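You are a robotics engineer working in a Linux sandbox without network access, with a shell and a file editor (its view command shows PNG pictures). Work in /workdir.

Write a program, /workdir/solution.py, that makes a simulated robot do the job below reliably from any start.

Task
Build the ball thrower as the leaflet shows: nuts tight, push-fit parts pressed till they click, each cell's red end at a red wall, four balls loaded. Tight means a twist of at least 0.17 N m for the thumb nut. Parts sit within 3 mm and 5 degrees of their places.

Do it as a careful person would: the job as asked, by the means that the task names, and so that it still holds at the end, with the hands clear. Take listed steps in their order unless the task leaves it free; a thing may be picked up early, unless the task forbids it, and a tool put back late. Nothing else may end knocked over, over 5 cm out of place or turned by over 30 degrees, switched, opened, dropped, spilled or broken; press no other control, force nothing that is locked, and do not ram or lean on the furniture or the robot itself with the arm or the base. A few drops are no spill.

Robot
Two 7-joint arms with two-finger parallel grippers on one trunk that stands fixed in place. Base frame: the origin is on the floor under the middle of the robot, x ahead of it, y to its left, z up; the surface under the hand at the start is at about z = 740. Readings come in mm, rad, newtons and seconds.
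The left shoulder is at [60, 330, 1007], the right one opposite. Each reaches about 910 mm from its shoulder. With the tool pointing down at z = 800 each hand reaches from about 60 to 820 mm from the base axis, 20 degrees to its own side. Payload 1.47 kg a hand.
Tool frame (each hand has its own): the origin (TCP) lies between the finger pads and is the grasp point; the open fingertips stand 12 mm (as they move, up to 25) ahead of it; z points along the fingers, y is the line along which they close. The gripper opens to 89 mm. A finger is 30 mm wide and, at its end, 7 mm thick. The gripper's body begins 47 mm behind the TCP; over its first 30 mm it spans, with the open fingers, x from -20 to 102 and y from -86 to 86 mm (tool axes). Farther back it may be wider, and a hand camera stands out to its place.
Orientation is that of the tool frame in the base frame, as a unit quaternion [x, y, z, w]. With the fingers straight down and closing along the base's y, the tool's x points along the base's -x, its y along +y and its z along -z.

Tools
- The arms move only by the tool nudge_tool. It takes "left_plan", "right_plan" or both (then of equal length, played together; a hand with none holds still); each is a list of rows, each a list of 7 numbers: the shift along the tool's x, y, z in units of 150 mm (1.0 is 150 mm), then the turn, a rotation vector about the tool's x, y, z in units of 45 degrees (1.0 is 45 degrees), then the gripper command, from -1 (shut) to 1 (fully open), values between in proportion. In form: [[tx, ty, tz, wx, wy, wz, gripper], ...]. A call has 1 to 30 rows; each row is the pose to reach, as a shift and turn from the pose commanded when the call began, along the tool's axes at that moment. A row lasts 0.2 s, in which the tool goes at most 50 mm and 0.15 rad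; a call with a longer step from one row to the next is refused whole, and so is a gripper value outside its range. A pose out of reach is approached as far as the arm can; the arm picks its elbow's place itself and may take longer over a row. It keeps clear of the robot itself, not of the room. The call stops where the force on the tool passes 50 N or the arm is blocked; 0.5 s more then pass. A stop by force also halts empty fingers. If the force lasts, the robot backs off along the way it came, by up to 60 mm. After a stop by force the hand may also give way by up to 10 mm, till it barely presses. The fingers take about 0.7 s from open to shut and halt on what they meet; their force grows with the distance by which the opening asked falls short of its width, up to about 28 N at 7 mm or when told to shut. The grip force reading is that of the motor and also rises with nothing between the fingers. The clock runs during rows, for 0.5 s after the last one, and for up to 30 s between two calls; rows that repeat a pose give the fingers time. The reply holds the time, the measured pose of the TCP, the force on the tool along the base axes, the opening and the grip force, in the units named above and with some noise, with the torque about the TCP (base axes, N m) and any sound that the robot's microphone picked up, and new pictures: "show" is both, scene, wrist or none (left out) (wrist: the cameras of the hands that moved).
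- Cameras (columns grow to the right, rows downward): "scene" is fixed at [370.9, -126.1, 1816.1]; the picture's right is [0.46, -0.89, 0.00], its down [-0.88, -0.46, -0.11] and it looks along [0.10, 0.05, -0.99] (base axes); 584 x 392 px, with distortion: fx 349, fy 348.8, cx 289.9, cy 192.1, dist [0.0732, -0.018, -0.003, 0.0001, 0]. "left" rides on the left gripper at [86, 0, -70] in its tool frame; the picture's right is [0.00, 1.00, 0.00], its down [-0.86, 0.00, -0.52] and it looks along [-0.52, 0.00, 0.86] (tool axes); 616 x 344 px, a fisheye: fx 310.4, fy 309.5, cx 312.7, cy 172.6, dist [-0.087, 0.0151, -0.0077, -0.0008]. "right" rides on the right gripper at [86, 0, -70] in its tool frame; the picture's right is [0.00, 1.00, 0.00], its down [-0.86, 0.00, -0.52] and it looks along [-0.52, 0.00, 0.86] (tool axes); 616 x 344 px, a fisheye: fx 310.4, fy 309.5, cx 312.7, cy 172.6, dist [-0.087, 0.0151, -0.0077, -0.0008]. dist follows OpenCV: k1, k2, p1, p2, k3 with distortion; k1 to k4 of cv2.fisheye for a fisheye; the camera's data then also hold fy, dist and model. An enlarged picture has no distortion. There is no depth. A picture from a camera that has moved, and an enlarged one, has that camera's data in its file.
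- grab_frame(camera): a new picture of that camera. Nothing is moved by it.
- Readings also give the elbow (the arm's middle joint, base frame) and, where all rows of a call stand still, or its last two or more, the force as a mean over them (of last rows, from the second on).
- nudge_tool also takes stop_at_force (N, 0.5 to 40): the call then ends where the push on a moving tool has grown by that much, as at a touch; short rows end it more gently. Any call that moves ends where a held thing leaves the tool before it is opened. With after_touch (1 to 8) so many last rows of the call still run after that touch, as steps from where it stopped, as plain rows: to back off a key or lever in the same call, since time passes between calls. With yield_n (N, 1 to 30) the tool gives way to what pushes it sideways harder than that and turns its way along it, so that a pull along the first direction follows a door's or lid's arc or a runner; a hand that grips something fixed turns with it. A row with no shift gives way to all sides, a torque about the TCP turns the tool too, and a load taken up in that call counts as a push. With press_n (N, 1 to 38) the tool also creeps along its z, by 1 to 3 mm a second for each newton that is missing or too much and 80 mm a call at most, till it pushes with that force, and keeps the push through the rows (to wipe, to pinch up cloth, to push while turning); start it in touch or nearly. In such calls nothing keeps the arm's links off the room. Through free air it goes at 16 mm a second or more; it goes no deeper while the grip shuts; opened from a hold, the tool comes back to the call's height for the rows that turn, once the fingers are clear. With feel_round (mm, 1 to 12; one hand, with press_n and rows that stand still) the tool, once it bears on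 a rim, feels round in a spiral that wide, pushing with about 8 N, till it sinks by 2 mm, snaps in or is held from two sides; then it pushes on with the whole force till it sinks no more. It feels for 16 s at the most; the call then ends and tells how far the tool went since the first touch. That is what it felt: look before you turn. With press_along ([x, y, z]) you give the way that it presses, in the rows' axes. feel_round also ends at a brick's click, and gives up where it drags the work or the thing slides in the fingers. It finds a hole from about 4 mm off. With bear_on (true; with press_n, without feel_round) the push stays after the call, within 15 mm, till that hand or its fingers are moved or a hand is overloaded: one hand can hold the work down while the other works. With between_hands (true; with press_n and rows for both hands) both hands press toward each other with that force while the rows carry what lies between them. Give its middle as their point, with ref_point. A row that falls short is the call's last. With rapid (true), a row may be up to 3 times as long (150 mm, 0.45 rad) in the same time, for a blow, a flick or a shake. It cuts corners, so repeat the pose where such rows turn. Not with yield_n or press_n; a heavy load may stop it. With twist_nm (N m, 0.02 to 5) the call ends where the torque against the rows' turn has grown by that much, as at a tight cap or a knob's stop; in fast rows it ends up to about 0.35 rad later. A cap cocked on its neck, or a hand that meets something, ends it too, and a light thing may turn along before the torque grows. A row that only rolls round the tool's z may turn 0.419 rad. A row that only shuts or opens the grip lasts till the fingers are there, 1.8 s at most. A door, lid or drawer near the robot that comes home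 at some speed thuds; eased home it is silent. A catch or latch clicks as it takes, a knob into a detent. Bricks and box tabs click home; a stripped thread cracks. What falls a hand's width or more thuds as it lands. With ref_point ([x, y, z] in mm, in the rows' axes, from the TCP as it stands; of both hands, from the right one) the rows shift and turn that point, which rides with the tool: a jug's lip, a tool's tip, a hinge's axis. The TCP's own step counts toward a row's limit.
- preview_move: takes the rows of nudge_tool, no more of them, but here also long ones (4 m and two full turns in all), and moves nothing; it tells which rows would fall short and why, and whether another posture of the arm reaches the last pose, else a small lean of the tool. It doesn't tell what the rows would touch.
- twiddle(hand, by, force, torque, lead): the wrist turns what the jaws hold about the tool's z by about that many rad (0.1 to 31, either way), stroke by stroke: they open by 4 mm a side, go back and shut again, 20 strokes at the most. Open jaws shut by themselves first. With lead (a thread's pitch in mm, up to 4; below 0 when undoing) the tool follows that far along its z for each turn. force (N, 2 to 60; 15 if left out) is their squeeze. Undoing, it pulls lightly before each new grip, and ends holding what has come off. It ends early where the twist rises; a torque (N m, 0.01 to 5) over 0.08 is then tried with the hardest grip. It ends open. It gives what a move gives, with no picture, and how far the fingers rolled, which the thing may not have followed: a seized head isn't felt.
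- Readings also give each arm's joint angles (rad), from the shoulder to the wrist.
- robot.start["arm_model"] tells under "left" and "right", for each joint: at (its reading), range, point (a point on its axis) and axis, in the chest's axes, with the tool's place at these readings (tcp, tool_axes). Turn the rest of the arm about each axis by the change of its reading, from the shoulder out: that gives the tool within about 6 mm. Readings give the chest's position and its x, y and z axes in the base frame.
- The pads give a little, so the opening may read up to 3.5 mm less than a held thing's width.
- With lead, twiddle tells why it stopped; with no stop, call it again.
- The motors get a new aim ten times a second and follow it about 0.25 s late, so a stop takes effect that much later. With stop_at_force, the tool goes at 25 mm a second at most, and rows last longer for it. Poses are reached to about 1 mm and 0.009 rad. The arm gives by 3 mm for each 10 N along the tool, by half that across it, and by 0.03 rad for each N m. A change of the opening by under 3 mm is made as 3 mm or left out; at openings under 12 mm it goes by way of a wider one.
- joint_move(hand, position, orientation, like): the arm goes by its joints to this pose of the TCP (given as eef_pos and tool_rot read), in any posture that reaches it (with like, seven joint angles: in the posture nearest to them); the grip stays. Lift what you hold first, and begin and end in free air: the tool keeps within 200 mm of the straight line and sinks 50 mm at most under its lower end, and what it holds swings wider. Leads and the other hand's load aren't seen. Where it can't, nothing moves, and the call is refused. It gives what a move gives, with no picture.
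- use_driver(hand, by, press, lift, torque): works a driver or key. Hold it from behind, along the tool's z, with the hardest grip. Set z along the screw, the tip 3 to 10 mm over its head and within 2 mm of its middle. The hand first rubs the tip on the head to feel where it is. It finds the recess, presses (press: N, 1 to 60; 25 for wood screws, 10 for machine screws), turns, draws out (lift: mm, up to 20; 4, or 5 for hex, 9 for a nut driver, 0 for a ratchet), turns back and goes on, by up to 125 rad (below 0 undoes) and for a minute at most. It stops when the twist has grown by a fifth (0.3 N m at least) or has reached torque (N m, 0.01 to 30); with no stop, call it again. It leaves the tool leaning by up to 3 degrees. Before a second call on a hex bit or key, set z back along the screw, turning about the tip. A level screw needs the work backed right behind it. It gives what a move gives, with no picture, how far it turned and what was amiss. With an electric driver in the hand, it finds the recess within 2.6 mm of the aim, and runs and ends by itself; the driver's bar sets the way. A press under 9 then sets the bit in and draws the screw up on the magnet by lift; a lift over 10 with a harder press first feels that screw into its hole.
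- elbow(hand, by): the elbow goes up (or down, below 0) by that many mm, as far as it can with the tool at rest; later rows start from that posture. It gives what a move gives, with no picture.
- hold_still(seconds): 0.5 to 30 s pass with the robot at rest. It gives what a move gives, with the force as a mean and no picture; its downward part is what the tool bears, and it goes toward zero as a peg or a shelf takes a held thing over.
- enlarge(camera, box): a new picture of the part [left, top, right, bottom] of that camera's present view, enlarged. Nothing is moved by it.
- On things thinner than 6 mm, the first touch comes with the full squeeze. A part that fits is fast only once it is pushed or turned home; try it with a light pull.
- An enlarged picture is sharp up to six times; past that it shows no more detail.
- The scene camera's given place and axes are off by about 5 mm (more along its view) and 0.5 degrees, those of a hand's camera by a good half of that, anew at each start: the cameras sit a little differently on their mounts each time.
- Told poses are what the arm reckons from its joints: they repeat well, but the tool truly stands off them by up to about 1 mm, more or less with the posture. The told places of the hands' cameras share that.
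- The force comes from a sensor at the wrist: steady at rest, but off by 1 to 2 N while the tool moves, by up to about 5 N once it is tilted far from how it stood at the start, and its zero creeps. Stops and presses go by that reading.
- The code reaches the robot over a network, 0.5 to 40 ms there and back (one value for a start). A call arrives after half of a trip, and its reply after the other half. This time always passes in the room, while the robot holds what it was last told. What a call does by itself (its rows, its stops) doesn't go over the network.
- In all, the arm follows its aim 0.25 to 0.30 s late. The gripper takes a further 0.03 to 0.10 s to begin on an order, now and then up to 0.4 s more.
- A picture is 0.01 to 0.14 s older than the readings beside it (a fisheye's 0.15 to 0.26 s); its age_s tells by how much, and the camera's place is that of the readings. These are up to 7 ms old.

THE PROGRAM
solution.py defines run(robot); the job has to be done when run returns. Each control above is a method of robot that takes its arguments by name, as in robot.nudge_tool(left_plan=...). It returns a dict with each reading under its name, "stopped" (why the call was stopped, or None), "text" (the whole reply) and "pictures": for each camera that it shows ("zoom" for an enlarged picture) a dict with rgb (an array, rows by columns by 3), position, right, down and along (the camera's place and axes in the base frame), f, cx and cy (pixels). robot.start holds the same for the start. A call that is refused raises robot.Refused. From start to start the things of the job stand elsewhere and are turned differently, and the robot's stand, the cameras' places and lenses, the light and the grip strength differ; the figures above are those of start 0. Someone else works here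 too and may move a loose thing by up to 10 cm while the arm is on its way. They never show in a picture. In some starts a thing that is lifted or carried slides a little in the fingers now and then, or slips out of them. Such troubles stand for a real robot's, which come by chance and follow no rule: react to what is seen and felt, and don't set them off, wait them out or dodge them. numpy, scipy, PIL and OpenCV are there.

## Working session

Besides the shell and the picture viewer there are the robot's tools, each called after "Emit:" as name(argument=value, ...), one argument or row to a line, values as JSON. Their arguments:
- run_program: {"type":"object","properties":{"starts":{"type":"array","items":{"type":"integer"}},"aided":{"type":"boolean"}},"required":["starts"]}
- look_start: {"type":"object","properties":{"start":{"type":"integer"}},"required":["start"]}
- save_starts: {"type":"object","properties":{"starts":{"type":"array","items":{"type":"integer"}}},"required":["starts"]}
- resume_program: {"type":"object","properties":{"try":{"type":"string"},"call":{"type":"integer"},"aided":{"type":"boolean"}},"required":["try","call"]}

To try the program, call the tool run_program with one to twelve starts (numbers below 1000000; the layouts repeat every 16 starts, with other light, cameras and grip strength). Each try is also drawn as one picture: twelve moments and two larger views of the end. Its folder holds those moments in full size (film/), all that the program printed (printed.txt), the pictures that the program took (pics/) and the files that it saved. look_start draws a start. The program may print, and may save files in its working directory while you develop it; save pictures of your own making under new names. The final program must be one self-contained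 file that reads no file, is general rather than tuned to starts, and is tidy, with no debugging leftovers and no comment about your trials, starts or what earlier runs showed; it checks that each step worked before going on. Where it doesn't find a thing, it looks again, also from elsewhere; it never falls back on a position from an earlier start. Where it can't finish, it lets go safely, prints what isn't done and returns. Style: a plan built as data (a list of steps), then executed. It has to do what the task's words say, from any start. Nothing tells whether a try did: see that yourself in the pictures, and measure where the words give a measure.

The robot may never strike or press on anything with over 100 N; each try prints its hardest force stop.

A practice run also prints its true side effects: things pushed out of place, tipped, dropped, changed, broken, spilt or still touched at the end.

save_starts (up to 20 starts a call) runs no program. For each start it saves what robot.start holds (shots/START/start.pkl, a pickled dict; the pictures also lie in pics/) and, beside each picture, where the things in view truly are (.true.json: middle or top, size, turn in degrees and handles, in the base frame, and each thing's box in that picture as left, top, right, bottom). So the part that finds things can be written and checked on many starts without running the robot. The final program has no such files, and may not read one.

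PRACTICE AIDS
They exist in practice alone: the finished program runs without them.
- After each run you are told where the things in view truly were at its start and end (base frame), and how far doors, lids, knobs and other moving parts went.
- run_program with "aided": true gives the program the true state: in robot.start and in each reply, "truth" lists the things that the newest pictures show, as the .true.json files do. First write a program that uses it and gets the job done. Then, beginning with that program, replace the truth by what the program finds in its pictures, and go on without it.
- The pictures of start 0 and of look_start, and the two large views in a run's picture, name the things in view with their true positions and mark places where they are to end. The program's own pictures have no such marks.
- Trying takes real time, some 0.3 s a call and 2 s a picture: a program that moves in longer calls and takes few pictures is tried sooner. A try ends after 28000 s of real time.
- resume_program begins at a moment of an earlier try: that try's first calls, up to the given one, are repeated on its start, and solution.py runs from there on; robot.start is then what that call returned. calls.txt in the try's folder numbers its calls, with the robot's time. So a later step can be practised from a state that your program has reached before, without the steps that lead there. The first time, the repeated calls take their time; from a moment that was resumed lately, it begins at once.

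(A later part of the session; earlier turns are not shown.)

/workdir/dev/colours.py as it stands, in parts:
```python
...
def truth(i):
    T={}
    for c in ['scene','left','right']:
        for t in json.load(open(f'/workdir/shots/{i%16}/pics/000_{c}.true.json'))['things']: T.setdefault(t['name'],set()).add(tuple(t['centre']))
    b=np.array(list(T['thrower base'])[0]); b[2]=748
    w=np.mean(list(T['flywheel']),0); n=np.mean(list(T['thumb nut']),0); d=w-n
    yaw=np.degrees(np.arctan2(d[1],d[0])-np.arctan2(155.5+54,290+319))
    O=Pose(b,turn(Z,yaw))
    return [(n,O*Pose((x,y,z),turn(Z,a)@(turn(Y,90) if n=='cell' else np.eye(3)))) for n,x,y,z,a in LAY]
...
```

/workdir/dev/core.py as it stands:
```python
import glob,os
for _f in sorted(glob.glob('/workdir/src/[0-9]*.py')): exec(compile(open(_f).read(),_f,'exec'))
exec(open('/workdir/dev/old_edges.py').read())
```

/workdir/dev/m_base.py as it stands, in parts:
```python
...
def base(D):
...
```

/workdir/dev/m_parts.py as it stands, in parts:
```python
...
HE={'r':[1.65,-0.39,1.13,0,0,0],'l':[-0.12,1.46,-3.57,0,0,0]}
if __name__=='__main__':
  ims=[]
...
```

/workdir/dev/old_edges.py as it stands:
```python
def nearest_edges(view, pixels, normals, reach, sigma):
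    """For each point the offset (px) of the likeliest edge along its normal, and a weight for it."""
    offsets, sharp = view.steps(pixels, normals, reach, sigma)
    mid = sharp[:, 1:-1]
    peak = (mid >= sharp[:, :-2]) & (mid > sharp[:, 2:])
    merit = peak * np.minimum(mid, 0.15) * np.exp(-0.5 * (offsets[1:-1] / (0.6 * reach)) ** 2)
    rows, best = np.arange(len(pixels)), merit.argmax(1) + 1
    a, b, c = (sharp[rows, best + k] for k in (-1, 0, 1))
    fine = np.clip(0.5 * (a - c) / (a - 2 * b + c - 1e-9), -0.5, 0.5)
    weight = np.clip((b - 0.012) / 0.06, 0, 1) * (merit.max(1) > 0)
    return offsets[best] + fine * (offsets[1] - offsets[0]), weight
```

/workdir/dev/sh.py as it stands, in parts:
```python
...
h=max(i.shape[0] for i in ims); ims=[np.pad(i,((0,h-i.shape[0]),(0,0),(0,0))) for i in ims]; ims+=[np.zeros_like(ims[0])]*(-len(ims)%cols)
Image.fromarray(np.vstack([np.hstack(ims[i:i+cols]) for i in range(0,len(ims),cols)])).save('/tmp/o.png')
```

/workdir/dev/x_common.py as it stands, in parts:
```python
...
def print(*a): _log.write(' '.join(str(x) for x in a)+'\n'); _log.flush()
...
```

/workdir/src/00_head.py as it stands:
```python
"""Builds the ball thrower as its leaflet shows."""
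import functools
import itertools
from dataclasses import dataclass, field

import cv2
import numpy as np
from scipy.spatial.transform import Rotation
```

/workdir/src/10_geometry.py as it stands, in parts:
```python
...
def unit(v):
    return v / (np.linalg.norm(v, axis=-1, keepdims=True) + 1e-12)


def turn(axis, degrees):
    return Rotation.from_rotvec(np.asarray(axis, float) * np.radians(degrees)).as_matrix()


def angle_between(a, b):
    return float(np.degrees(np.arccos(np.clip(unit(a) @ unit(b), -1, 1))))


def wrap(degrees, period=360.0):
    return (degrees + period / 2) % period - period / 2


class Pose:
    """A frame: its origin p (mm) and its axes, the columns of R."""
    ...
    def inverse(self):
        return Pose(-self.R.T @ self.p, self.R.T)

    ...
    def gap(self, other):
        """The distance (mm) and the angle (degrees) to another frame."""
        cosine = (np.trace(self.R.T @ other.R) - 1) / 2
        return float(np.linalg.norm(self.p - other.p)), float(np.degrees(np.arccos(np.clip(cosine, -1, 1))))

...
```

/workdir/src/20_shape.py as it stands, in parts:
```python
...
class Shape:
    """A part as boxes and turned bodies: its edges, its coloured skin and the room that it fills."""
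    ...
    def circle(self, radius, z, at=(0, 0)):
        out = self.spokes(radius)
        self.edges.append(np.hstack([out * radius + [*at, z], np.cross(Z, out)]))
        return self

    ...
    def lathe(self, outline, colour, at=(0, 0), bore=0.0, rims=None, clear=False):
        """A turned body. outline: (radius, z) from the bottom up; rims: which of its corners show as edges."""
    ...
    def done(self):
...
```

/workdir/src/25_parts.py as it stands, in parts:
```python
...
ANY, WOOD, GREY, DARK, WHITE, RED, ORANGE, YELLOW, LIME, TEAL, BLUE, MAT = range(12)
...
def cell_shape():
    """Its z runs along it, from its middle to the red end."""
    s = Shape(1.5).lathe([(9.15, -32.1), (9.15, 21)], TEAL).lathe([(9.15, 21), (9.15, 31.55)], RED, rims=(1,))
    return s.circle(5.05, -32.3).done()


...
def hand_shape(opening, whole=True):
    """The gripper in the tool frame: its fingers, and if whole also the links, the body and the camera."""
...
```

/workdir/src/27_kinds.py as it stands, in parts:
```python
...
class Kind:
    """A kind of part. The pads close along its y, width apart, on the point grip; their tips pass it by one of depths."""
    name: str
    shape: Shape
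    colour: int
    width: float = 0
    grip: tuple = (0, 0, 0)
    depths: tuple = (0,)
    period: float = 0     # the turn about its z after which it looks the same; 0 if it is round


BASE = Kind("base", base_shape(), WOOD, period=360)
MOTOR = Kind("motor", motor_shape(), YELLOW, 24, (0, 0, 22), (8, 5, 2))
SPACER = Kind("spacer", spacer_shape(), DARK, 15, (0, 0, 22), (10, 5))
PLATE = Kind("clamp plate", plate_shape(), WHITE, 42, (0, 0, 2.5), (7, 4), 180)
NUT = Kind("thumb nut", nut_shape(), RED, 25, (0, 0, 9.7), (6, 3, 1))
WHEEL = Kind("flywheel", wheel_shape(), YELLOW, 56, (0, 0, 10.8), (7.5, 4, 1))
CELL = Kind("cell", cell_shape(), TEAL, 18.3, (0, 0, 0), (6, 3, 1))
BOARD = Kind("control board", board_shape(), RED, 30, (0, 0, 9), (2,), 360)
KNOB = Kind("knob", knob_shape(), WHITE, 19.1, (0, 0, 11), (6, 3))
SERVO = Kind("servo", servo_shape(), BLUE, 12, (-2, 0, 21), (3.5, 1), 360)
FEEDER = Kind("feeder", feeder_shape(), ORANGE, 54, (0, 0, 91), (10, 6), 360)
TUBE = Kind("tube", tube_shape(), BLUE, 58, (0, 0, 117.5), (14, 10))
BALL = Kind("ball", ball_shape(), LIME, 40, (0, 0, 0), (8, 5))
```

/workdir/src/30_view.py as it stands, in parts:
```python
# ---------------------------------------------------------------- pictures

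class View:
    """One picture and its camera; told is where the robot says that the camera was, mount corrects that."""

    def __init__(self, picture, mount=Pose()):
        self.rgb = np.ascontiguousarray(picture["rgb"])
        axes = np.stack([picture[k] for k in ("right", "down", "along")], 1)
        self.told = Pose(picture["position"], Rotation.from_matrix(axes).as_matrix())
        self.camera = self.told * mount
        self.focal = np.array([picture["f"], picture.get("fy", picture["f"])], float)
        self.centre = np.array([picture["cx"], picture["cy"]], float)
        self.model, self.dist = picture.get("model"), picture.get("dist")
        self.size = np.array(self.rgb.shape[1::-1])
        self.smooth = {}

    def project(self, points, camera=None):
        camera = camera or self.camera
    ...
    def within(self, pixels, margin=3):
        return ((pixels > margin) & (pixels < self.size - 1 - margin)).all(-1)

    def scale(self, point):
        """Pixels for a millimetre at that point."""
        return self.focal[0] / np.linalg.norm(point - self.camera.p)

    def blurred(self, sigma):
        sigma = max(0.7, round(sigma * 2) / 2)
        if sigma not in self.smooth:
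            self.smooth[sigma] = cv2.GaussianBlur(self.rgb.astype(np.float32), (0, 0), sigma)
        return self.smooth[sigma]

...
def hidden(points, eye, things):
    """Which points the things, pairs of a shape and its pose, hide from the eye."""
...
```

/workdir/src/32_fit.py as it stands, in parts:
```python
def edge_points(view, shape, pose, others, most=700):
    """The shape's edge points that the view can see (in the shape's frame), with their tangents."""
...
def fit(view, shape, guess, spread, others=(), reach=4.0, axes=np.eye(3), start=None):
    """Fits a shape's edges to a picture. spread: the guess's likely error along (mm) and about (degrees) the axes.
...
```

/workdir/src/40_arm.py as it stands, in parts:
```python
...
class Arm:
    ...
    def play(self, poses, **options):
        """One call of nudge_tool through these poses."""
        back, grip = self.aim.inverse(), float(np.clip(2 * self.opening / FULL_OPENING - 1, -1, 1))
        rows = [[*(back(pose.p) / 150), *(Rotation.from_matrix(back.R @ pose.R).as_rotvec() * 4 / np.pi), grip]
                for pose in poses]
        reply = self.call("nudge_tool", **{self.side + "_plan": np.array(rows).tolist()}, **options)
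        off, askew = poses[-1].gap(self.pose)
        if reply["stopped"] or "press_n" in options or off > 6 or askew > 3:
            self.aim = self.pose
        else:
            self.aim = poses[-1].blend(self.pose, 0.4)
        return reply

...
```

```bash
cd /workdir && python3 - <<'E'
s=open('src/30_view.py').read()
s=s.replace('''class View:
    """One picture''','''# Each colour against the mat's: the logs of red / green, of blue / green and of the brightness, with their spreads.
TINTS = {WOOD: ((0.45, -0.02, 0.55), (0.12, 0.1, 0.35)), GREY: ((0.31, 0.24, -0.15), (0.13, 0.11, 0.4)),
         DARK: ((0.25, 0.19, -0.95), (0.2, 0.13, 0.4)), WHITE: ((0.25, 0.22, 0.8), (0.11, 0.09, 0.35)),
         RED: ((1.1, 0.2, 0.3), (0.3, 0.15, 0.5)), ORANGE: ((0.93, -0.6, 0.4), (0.2, 0.22, 0.5)),
         YELLOW: ((0.38, -0.75, 0.3), (0.15, 0.3, 0.5)), LIME: ((-0.07, -0.5, 0.5), (0.13, 0.17, 0.4)),
         TEAL: ((-0.52, 0.27, 0.3), (0.2, 0.13, 0.45)), BLUE: ((-0.05, 0.85, 0.2), (0.28, 0.25, 0.55)),
         MAT: ((0.0, 0.0, -0.1), (0.07, 0.06, 0.35))}


class View:
    """One picture''')
s=s.replace("def __init__(self, picture, mount=Pose()):","def __init__(self, picture, mount=Pose(), mat=(-0.24, -0.2, 4.5)):")
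s=s.replace('''        self.smooth = {}

    def project''','''        self.smooth, self.likely = {}, {}
        logs = np.log(self.blurred(0.7 if self.model else 1.5) + 8)
        self.tones = np.dstack([logs[..., 0] - logs[..., 1], logs[..., 2] - logs[..., 1], logs.max(-1)])
        self.mat, some = np.array(mat), self.tones[::4, ::4].reshape(-1, 3)
        for _ in range(4):
            green = np.linalg.norm(some[:, :2] - self.mat[:2], axis=1) < 0.13
            if green.mean() > 0.02:
                self.mat = np.median(some[green], 0)

    def likelihood(self, colour):
        if colour not in self.likely:
            mean, spread = np.float32(TINTS[colour])
            self.likely[colour] = np.exp(-0.5 * (((self.tones - np.float32(self.mat) - mean) / spread) ** 2).sum(-1))
        return self.likely[colour]

    def gain(self, colour):
        """For each pixel, from -1 to 1: whether it has that colour rather than the mat's, wood's or any other."""
        if colour == ANY:
            return -0.5 * self.gain(MAT)
        rest = 0.012 + sum(self.likelihood(other) for other in (MAT, WOOD) if other != colour)
        return 2 * self.likelihood(colour) / (self.likelihood(colour) + rest) - 1

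    def sample(self, maps, points, layer=0):
        """The maps' values where these points appear; 0 outside the picture."""
        pixels = self.project(points)
        u, v = np.moveaxis(np.clip(pixels + 0.5, 0, self.size - 1).astype(int), -1, 0)
        return maps.reshape(-1, *self.size[::-1])[layer, v, u] * self.within(pixels, 0)

    def project''')
open('src/30_view.py','w').write(s)
E
cat > src/34_find.py <<'E'
# ---------------------------------------------------------------- finding parts by their colours

def resting(shape, R, at, level):
    """The shape turned by R, with its middle over the point at and its lowest point on the level."""
    lowest = (shape.points @ R[2]).min()
    return Pose([*(at[:2] - (R @ shape.middle)[:2]), level - lowest], R)


@functools.lru_cache(maxsize=None)
def rests(kind):
    """The turns in which a part can lie on a flat top, the one that it has in the thrower first."""
    hull = ConvexHull(kind.shape.points[::3]).points - kind.shape.middle
    chance, found = np.random.default_rng(0), [kind.upright]
    for up in (Z, -Z, X, -X, Y, -Y) if kind.period else (Z, -Z, X):
        for stride in np.repeat((0.1, 0.05, 0.02, 0.005), 3):
            tried = unit(np.vstack([up, up + stride * chance.standard_normal((30, 3)) * (1, bool(kind.period), 1)]))
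            up = tried[np.argmax((hull @ tried.T).min(0))]
        if all(angle_between(up, R[2]) > 25 for R in found) and kind is not BALL:
            found.append(Rotation.align_vectors([Z], [up])[0].as_matrix())
    return found


def unexplained(view, solids):
    """The view's gain for every colour, less what the known solids account for."""
    gains = np.stack([view.gain(colour) for colour in range(MAT)])
    known = np.zeros(view.size[::-1], bool)
    for shape, pose in solids:
        points = pose(shape.points)
        pixels = view.project(points)
        inside = view.within(pixels, -10)
        if inside.any():
            reach = int((shape.step + 1.5) * view.scale(points[inside].mean(0)) + 1.5)
            for colour in set(shape.colours[inside]):
                patch = np.zeros(known.shape, np.uint8)
                patch[tuple(np.clip(pixels[inside & (shape.colours == colour)], 0, view.size - 1).astype(int).T[::-1])] = 1
                patch = cv2.dilate(patch, cv2.getStructuringElement(cv2.MORPH_ELLIPSE, (2 * reach + 1,) * 2))
                known |= (patch > 0) & (gains[colour] > -0.5)
    return np.where(known, np.minimum(gains, 0), gains)


def colour_spots(view, gains, kind, grid, count):
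    """Those points of the grid at which the part's main colour shows most, the best first."""
    area = (kind.shape.colours == kind.colour).sum() * kind.shape.step ** 2
    radius = np.sqrt(area / 4 / np.pi)
    blur = 0.45 * radius * view.scale(grid[np.argmin(np.linalg.norm(grid - view.camera.p, axis=1))])
    merit = view.sample(cv2.GaussianBlur(np.maximum(gains[kind.colour], 0), (0, 0), blur), grid)
    merit *= view.sample(gains[kind.colour], grid) > 0
    spots = []
    while len(spots) < count and merit.max() > 0.12:
        spots.append(grid[merit.argmax()])
        merit[np.linalg.norm(grid - spots[-1], axis=1) < max(1.5 * radius, kind.shape.radius)] = 0
    return spots


def colour_poses(view, gains, kind, spot, turns, levels, loose=False):
    """Poses that explain the colours round a spot, with their merits, the best first. A loose part may lean any way."""
    shape, eye, chance = kind.shape, view.camera.p, np.random.default_rng(0)
    some = chance.choice(len(shape.points), 260)
    points, normals, colours = shape.points[some] - shape.middle, shape.normals[some], shape.colours[some]
    anchors, ray = shape.points[shape.colours == kind.colour] - shape.middle, unit(spot - eye)
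    starts = [resting(shape, turn(Z, yaw) @ R, spot, level) for R in turns for level in levels
              for yaw in range(0, 360 if kind.period or loose or abs(R[2, 2]) < 0.9 else 1, 45)]
    R, p = np.array([pose.R for pose in starts])[:, None], np.array([pose(shape.middle) for pose in starts])[:, None]
    for stride, children in ((1, 70), (0.5, 25), (0.3, 25), (0.15, 25), (0.07, 25)):
        dice = chance.standard_normal((len(R), children, 7)) * stride
        dice[:, 0] = 0
        twist = dice[..., :3] * (0.35 * loose, 0.35 * loose, 0.3)
        R = Rotation.from_rotvec(twist.reshape(-1, 3)).as_matrix().reshape(*twist.shape, 3) @ R
        if stride == 1:
            anchor = (R @ anchors[chance.integers(len(anchors), size=R.shape[:2])][..., None])[..., 0]
            p = eye + ray * ((p + anchor - eye)[..., 2:] / ray[2]) - anchor
        p = p + 0.3 * min(shape.radius, 60) * dice[..., 3:6] * (stride < 1, stride < 1, 0) + 15 * loose * dice[..., 6:] * ray
        facing = np.maximum(np.einsum("abij,abi->abj", R, unit(eye - p)) @ normals.T, 0)
        seen = view.sample(gains, p[:, :, None] + points @ np.swapaxes(R, -1, -2), colours)
        merit = 4 * (facing * seen).mean(-1) * (np.linalg.norm(spot - eye) / np.linalg.norm(p - eye, axis=-1)) ** 2
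        best = merit.argmax(1)
        merit, R, p = (each[np.arange(len(best)), best] for each in (merit, R, p))
        order = np.argsort(-merit)[:max(8, len(merit) * 2 // 3)]
        merit, R, p = merit[order], R[order, None], p[order, None]
    found = []
    for value, R, p in zip(merit, R[:, 0], p[:, 0]):
        pose = Pose(p - R @ shape.middle, R)
        if all(np.any(np.greater(kind.nearest(other, pose).gap(pose), (5, 15))) for _, other in found):
            found.append((value, pose))
    return found


def agreement(view, shape, pose, others):
    """The share of the shape's skin in view that has its colour there, and the share of it that is in view."""
    some = np.flatnonzero(shape.colours != ANY)
    some = some[::len(some) // 1200 + 1]
    points = pose(shape.points[some])
    weight = np.maximum((shape.normals[some] @ pose.R.T * unit(view.camera.p - points)).sum(1) - 0.15, 0)
    weight[weight > 0] *= ~hidden(points[weight > 0], view.camera.p, [(shape, pose)])
    whole = weight.sum() + 1e-9
    weight *= view.within(view.project(points))
    weight[weight > 0] *= ~hidden(points[weight > 0], view.camera.p, others)
    gains = sum(view.sample(view.gain(colour), points) * (shape.colours[some] == colour) for colour in set(shape.colours[some]))
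    return float(weight @ (gains + 1) / 2 / (weight.sum() + 1e-9)), float(weight.sum() / whole)


E
python3 - <<'E'
s=open('/workdir/src/00_head.py').read()
s=s.replace("from scipy.spatial.transform","from scipy.spatial import ConvexHull\nfrom scipy.spatial.transform")
open('/workdir/src/00_head.py','w').write(s)
s=open('/workdir/src/27_kinds.py').read()
s=s.replace('''0 if it is round
''','''0 if it is round

    @property
    def upright(self):
        """How it is turned in the thrower, against the base."""
        return turn(Y, 90) if self is CELL else np.eye(3)

    def nearest(self, pose, other):
        """Of the poses in which it looks as at pose, the one nearest to the other."""
        R = pose.R.T @ other.R
        spin = np.degrees(np.arctan2(R[1, 0] - R[0, 1], R[0, 0] + R[1, 1]))
        return pose * Pose(R=R if self is BALL else turn(Z, spin - wrap(spin, self.period) if self.period else spin))
''')
open('/workdir/src/27_kinds.py','w').write(s)
E
cat > dev/t10.py <<'E'
import sys,pickle,json,time
sys.path.insert(0,'/workdir/dev')
exec(open('/workdir/dev/core.py').read())
np.set_printoptions(precision=2,suppress=True,linewidth=200)
KN={'base':BASE,'plate':PLATE,'motor':MOTOR,'spacer':SPACER,'nut':NUT,'wheel':WHEEL,'cell':CELL,'board':BOARD,'knob':KNOB,'servo':SERVO,'feeder':FEEDER,'tube':TUBE,'ball':BALL}
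LAY=[('base',0,0,0,0),('plate',170,35.5,10,90),('motor',-170,5.5,0,0),('motor',-230,5.5,0,0),('spacer',-170,-59,0,0),('spacer',-225,-59,0,0),('nut',-289,-54,0,0),('nut',-349,-54,0,0),
('wheel',245,155.5,0,0),('wheel',335,155.5,0,0),('cell',330,0.4,9.2,0),('cell',330,-54.6,9.2,0),('board',255,15.3,0,0),('knob',255,77.3,0,0),('servo',245,-54.6,0,0),('feeder',-175.3,84.5,0,0),('tube',-86.4,164,0,0)]+[('ball',x,y,20,0) for x in(-250,-320) for y in (85,155)]
def truth(i):
    T={}
    for c in ['scene','left','right']:
        for t in json.load(open(f'/workdir/shots/{i%16}/pics/000_{c}.true.json'))['things']: T.setdefault(t['name'],set()).add(tuple(t['centre']))
    b=np.array(list(T['thrower base'])[0]); b[2]=748
    w=np.mean(list(T['flywheel']),0); n=np.mean(list(T['thumb nut']),0); d=w-n
    yaw=np.degrees(np.arctan2(d[1],d[0])-np.arctan2(155.5+54,290+319))
    O=Pose(b,turn(Z,yaw))
    return [(KN[n],O*Pose((x,y,z),turn(Z,a)@(turn(Y,90) if n=='cell' else np.eye(3)))) for n,x,y,z,a in LAY]
def load(f):
    j=json.load(open(f+'.json')); j['rgb']=cv2.imread(f+'.png')[...,::-1]; return j
if __name__=='__main__':
    for k in KN.values(): print(k.name,[R[2] for R in rests(k)])
    rows=[]
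    for s,c in ((96,'left'),(64,'right'),(9,'right')):
        v=View(pickle.load(open(f'/workdir/shots/{s}/start.pkl','rb'))['pictures'][c]); print(v.mat)
        ims=[v.rgb[...,::-1]]+[np.repeat(((v.gain(c)+1)*127).astype(np.uint8)[...,None],3,2) for c in range(1,12)]
        rows+=[np.hstack(ims[:6]),np.hstack(ims[6:])]
    cv2.imwrite('/tmp/o.png',cv2.resize(np.vstack(rows),None,fx=.52,fy=.52,interpolation=cv2.INTER_AREA))
E
sed -i '/old_edges/d' dev/core.py; python3 dev/t10.py
```

```text
base [array([0., 0., 1.]), array([-0.  , -0.11, -0.99]), array([ 0.54, -0.13, -0.83]), array([-0.66, -0.16, -0.73]), array([ 0.  ,  0.72, -0.69]), array([ 0.  , -0.58, -0.81])]
clamp plate [array([0., 0., 1.]), array([ 0.,  0., -1.]), array([-0.44, -0.06,  0.89]), array([0., 1., 0.]), array([-0., -1.,  0.])]
motor [array([0., 0., 1.]), array([ 0.89,  0.  , -0.45])]
spacer [array([0., 0., 1.]), array([ 0.,  0., -1.]), array([1., 0., 0.])]
thumb nut [array([0., 0., 1.]), array([ 0.,  0., -1.]), array([1., 0., 0.])]
flywheel [array([0., 0., 1.]), array([ 0.,  0., -1.]), array([1., 0., 0.])]
cell [array([-1.,  0.,  0.]), array([0., 0., 1.]), array([ 0.,  0., -1.]), array([1., 0., 0.])]
control board [array([0., 0., 1.]), array([ 0.28, -0.  , -0.96]), array([ 1.  , -0.  , -0.08]), array([-0.89,  0.  , -0.45]), array([-0.19,  0.8 , -0.57]), array([-0.2 , -0.79, -0.58])]
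knob [array([0., 0., 1.]), array([ 0.,  0., -1.]), array([1., 0., 0.])]
servo [array([0., 0., 1.]), array([-0., -0., -1.]), array([ 0.96, -0.  ,  0.27]), array([-0.96,  0.  ,  0.27]), array([0., 1., 0.]), array([-0., -1.,  0.])]
feeder [array([0., 0., 1.]), array([ 0.,  0., -1.]), array([1.  , 0.  , 0.04]), array([-1.  , -0.  ,  0.04]), array([-0.  ,  1.  , -0.02]), array([-0.  , -1.  ,  0.04])]
tube [array([0., 0., 1.]), array([ 0.,  0., -1.]), array([1.  , 0.  , 0.04])]
ball [array([0., 0., 1.])]
[-0.22 -0.28  4.16]
[-0.29 -0.15  4.61]
[-0.21 -0.21  4.09]
```

View /tmp/o.png

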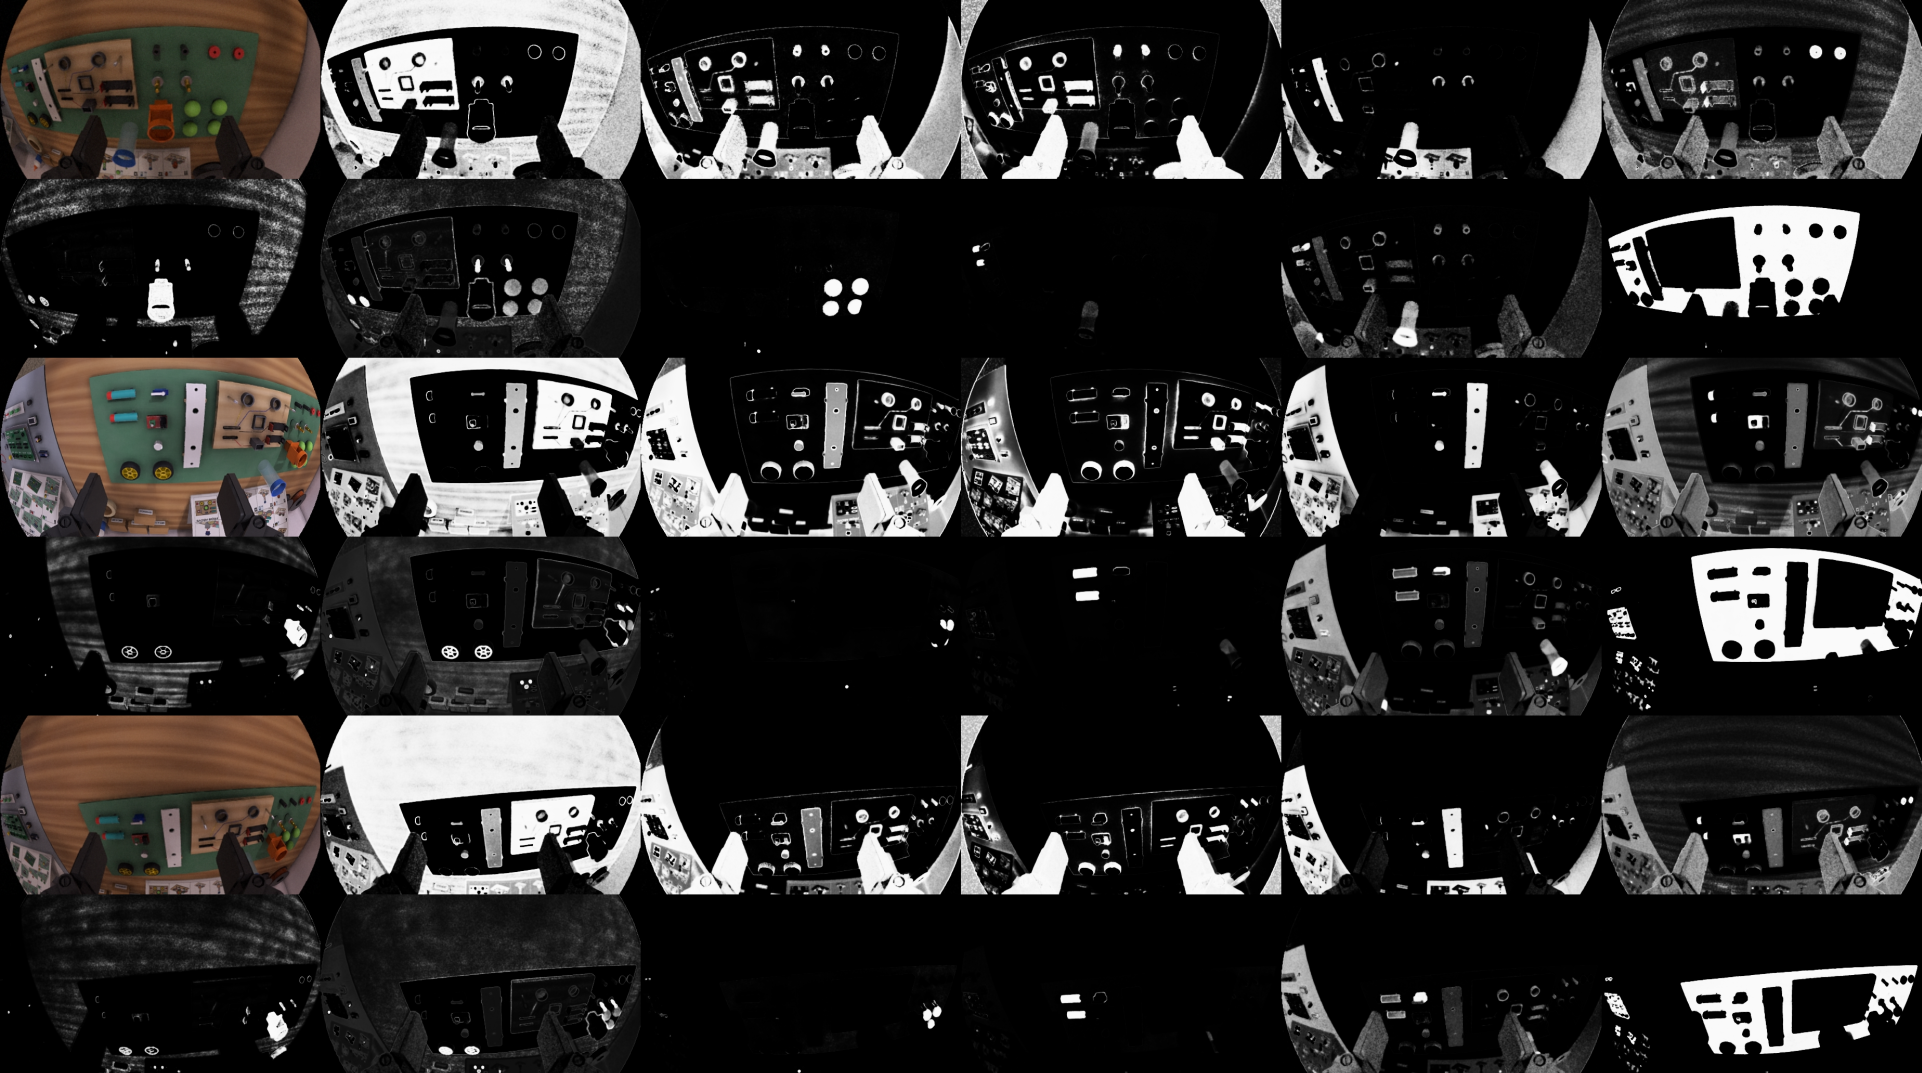

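```bash
cd /workdir && python3 - <<'E'
s=open('src/30_view.py').read()
a=s.index("    def likelihood"); b=s.index("    def sample")
s=s[:a]+'''    @functools.cached_property
    def gains(self):
        """For each colour and pixel, from -1 to 1: whether the pixel has that colour rather than another."""
        tones = np.moveaxis(self.tones - np.float32(self.mat), -1, 0).copy()
        likely = np.zeros((MAT + 1, *tones.shape[1:]), np.float32)
        for colour, (means, spreads) in TINTS.items():
            likely[colour] = np.exp(-0.5 * sum(((tone - mean) / spread) ** 2 for tone, mean, spread in zip(tones, means, spreads)))
        rivals = likely.sum(0) - likely + 0.012
        for colour, kin in ((GREY, DARK), (DARK, GREY), (YELLOW, ORANGE), (ORANGE, YELLOW), (WHITE, GREY)):
            rivals[colour] -= 0.9 * likely[kin]
        gains = (likely - rivals) / (likely + rivals)
        gains[ANY] = -0.3 * gains[MAT]
        return gains

'''+s[b:]
s=s.replace("self.smooth, self.likely = {}, {}","self.smooth = {}")
open('src/30_view.py','w').write(s)
s=open('src/34_find.py').read()
s=s.replace("    gains = np.stack([view.gain(colour) for colour in range(MAT)])\n    known = np.zeros(view.size[::-1], bool)","    gains, known = view.gains, np.zeros(view.size[::-1], bool)")
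s=s.replace("    gains = sum(view.sample(view.gain(colour), points) * (shape.colours[some] == colour) for colour in set(shape.colours[some]))\n","    gains = view.sample(view.gains, points, shape.colours[some])\n")
s=s.replace("    hull = ConvexHull(kind.shape.points[::3]).points - kind.shape.middle\n","    points = kind.shape.points - kind.shape.points.mean(0)\n")
s=s.replace("(hull @ tried.T)","(points @ tried.T)")
open('src/34_find.py','w').write(s)
s=open('src/00_head.py').read()
s=s.replace("from scipy.spatial import ConvexHull\n","")
open('src/00_head.py','w').write(s)
E
cat > dev/t11.py <<'E'
__name__='x'; exec(open('/workdir/dev/t10.py').read())
def mat_outline(views,level):
    grid=np.stack([*np.meshgrid(np.arange(150,1100,5.),np.arange(-900,900,5.),indexing='ij')],-1); grid=np.dstack([grid,np.full(grid.shape[:2],level)])
    green=np.max([v.sample(v.gains,grid,MAT)*(unit(v.camera.p-grid)[...,2]>0.4) for v in views],0)>0.5
    green=cv2.morphologyEx(green.astype(np.uint8),cv2.MORPH_OPEN,np.ones((3,3)))
    n,lab,st,_=cv2.connectedComponentsWithStats(cv2.dilate(green,np.ones((5,5))))
    m=(lab==1+st[1:,4].argmax())&(green>0)
    return cv2.minAreaRect(grid[m][:,:2].astype(np.float32))
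for s in [int(a) for a in sys.argv[1:]]:
    st=pickle.load(open(f'/workdir/shots/{s}/start.pkl','rb')); tr=truth(s); O=tr[0][1]
    vs=[View(st['pictures'][c]) for c in('left','right')]
    rect=mat_outline(vs,748.); c=cv2.boxPoints(rect); print(s,'mat in kit',O.inverse()(np.c_[c,np.full(4,748)])[:,:2].round().ravel())
E
python3 dev/t11.py $(seq 0 15) 32 48 64 80 96 112
```

```text
0 mat in kit [-402. -106.  409. -107.  409.  208. -402.  210.]
1 mat in kit [ 410. -108.  411.  207. -409.  211. -410. -104.]
2 mat in kit [ 401. -104.  401.  208. -405.  207. -404. -105.]
3 mat in kit [ 409. -105.  407.  213. -401.  209. -399. -109.]
4 mat in kit [-403. -109.  409. -111.  410.  211. -402.  213.]
5 mat in kit [-407. -109.  407. -107.  406.  208. -408.  206.]
6 mat in kit [-402. -109.  403. -115.  405.  200. -400.  206.]
7 mat in kit [ 407. -106.  407.  210. -408.  211. -408. -105.]
8 mat in kit [ 407. -106.  408.  211. -399.  214. -400. -103.]
9 mat in kit [-404. -108.  408. -108.  408.  207. -404.  207.]
10 mat in kit [-400. -111.  402. -109.  401.  207. -400.  204.]
11 mat in kit [-403. -111.  406. -110.  406.  203. -404.  202.]
12 mat in kit [ 407. -109.  408.  207. -411.  209. -412. -107.]
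13 mat in kit [ 402. -111.  401.  204. -403.  202. -402. -113.]
14 mat in kit [ 400. -110.  401.  211. -407.  214. -408. -107.]
15 mat in kit [ 409. -100.  409.  215. -405.  215. -404. -100.]
32 mat in kit [-402. -110.  410. -104.  408.  213. -404.  208.]
48 mat in kit [-407. -107.  411. -106.  411.  212. -407.  211.]
64 mat in kit [-405. -106.  413. -106.  413.  213. -405.  214.]
80 mat in kit [-404. -107.  402. -108.  402.  213. -404.  213.]
96 mat in kit [-405. -104.  407. -105.  407.  210. -405.  211.]
112 mat in kit [-406. -108.  406. -101.  403.  213. -408.  206.]
```

```bash
cd /workdir && cat > dev/t12.py <<'E'
__name__='x'; exec(open('/workdir/dev/t10.py').read())
def loadpk(f):
    d=pickle.load(open(f,'rb')); w=d['view']; pic=dict(rgb=w['rgb'],position=w['camera'][0],right=w['camera'][1][:,0],down=w['camera'][1][:,1],along=w['camera'][1][:,2],f=w['focal'][0],fy=w['focal'][1],cx=w['centre'][0],cy=w['centre'][1],model=w['model'],dist=w['dist'])
    v=View(pic); v.told=Pose(*w['told']); return v,[Pose(*p) for p in d['poses']],[Pose(*p) for p in d['occ']]
def draw(v,things,occ=(),k=2):
    im=cv2.resize((255*(v.rgb/255.)**0.65).astype(np.uint8),None,fx=k,fy=k,interpolation=cv2.INTER_CUBIC)
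    for (sh,po),col in zip(things,[(255,0,255),(0,255,255),(255,255,0)]*9):
        P,T=edge_points(v,sh,po,[t for t in things if t[1] is not po]+list(occ),3000)
        for q in v.project(po(P)): cv2.circle(im,tuple((((q+.5)*k-.5)*16).astype(int)),16,col,-1,cv2.LINE_AA,4)
    return im[::-1,::-1,::-1]
if len(sys.argv)>1 and sys.argv[1]=='cell':
    v,ps,occ=loadpk('runs/019_start48/s00b.pk'); tool=occ[0]
    guess=tool*Pose((0.38,0,19.44),tool.R.T@ps[1].R@turn(Y,1.65))
    a=draw(v,[(CELL.shape,ps[1])])[150:1000,400:850]; b=draw(v,[(CELL.shape,guess)])[150:1000,400:850]
    v,ps,occ=loadpk('runs/019_start48/s00a.pk'); c=draw(v,[(CELL.shape,ps[0])])[150:1000,350:900]
    cv2.imwrite('/tmp/o.png',np.hstack([a,b,c]))
E
python3 dev/t12.py cell
```

```text
(no output)
```

View /tmp/o.png

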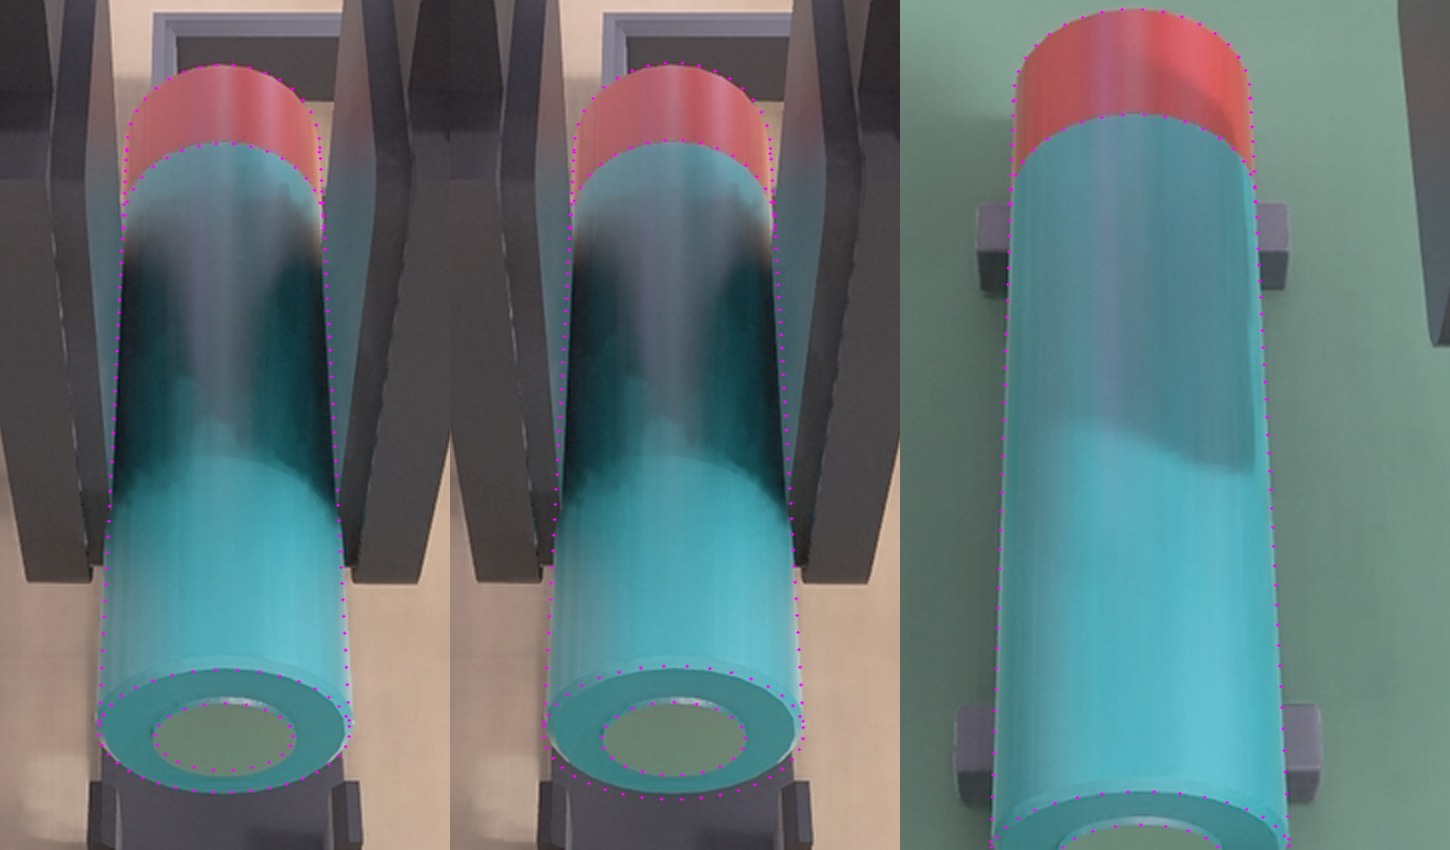

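```bash
cd /workdir && python3 - <<'E'
s=open('src/25_parts.py').read()
s=s.replace("s = Shape(1.5).lathe([(9.15, -32.1), (9.15, 21)], TEAL).lathe([(9.15, 21), (9.15, 31.55)], RED, rims=(1,))\n    return s.circle(5.05, -32.3).done()",
"s = Shape(1.5).lathe([(8.6, -32.1), (9.15, -31.55), (9.15, 21)], TEAL, rims=(0, 2)).circle(5.05, -32.3)\n    return s.lathe([(9.15, 21), (9.15, 31.55), (8.6, 32.1)], RED, rims=(1,)).done()")
open('src/25_parts.py','w').write(s)
E
grep -h "twiddle" runs/01[0-3]*/log.txt runs/01[0-3]*/printed.txt | cut -c1-420 | head -8; grep -A32 "thumb nut" runs/013_start16/log.txt | sed 's/nudge_tool//; s/(left hand)//' | cut -c1-215 | sed -n 5,44p
cat > /tmp/a.py <<'E'
__name__='x'; exec(open('/workdir/dev/t12.py').read())
for s in (32,48,64,80,96,112):
    v,ps,occ=loadpk(f'runs/019_start{s}/s00b.pk'); tool=occ[0]; guess=tool*Pose((0.3,0,19.2),tool.R.T@ps[1].R@turn(Y,1.65))
    p,q=fit(v,CELL.shape,guess,(1.5,.5,1,.5,2,.5),[(hand_shape(18,False),tool)],axes=tool.R); print(s,tool.inverse()(p.p),90-angle_between(p.R[:,2],tool.R[:,2]),round(q,2))
for s in range(16):
    st=pickle.load(open(f'/workdir/shots/{s}/start.pkl','rb')); O=truth(s)[0][1]; out=[]
    v=View(st['pictures']['right'])
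    for y in (16,56):
        for x in (-112.6,-43.3):
            P=O(np.array([[x+dx,y+dy,z] for dx in range(-5,6) for dy in range(-6,7,2) for z in (30,36)])); out.append((v.sample(v.gains,P,RED)>0).mean())
    print(s,np.array(out),end='; ')
E
python3 /tmp/a.py
```

```text
   [198.7] twiddle {'hand': 'left', 'by': 25, 'torque': 0.25, 'lead': 1.0} pos [ 464.2 -144.8  834.8] F [0.3 0.2 0.1] M [-0.03  0.04  0.  ] w 36.5 g 0.1 | fingers rolled: 16.406 / strokes: 6
  after twiddle: off [-0.23 -1.38  2.95]
   [259.4] twiddle {'hand': 'left', 'by': 25, 'torque': 0.25, 'lead': 1.0} pos [ 461.9 -144.8  834.5] F [-0.1  0.1 -0.2] M [-0.03 -0.01  0.  ] w 35.1 g 0.1 | fingers rolled: 16.057 / strokes: 6
  after twiddle: off [-0.3  -3.68  2.65]
   [338.5] twiddle {'hand': 'left', 'by': 25, 'torque': 0.25, 'lead': 1.0} pos [460.1  47.6 838.5] F [ 0.4  0.2 -0.2] M [-0.03  0.06  0.01] w 36.5 g 0.0 | fingers rolled: 17.104 / strokes: 6
  after twiddle: off [-0.31 -1.14 10.23]
   [398.4] twiddle {'hand': 'left', 'by': 25, 'torque': 0.25, 'lead': 1.0} pos [459.4  47.8 837.7] F [-0.5  0.  -0.2] M [-0.01 -0.07  0.  ] w 35.1 g 0.1 | fingers rolled: 15.708 / strokes: 6
  after twiddle: off [-0.53 -1.83  9.43]
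32 [-1.14  0.95 19.29] -0.3098847106748934 0.56
48 [-0.22  0.01 20.09] -0.5945417227924281 0.52
64 [-0.03  1.1  20.15] -0.17343748769690137 0.55
80 [-0.23 -0.15 19.95] -0.2285959002965825 0.58
96 [-0.59  0.18 19.05] -0.3270476611095887 0.57
112 [-1.17  0.95 19.75] -0.25792444394495817 0.49
0 [0.   0.73 0.   0.67]; 1 [0.   0.73 0.   0.59]; 2 [0.   0.85 0.   0.73]; 3 [0.   0.55 0.   0.53]; 4 [0.   0.94 0.   0.8 ]; 5 [0.   0.78 0.   0.69]; 6 [0.   0.72 0.   0.7 ]; 7 [0.   0.63 0.   0.31]; 8 [0.   0.86 0.   0.77]; 9 [0.   0.86 0.   0.71]; 10 [0.   0.69 0.   0.52]; 11 [0.   0.56 0.   0.59]; 12 [0.   0.5  0.   0.73]; 13 [0.   0.69 0.   0.09]; 14 [0.   0.68 0.   0.62]; 15 [0.   0.37 0.   0.51]; grep: runs/01[0-3]*/log.txt: No such file or directory
grep: runs/013_start16/log.txt: No such file or directory
```

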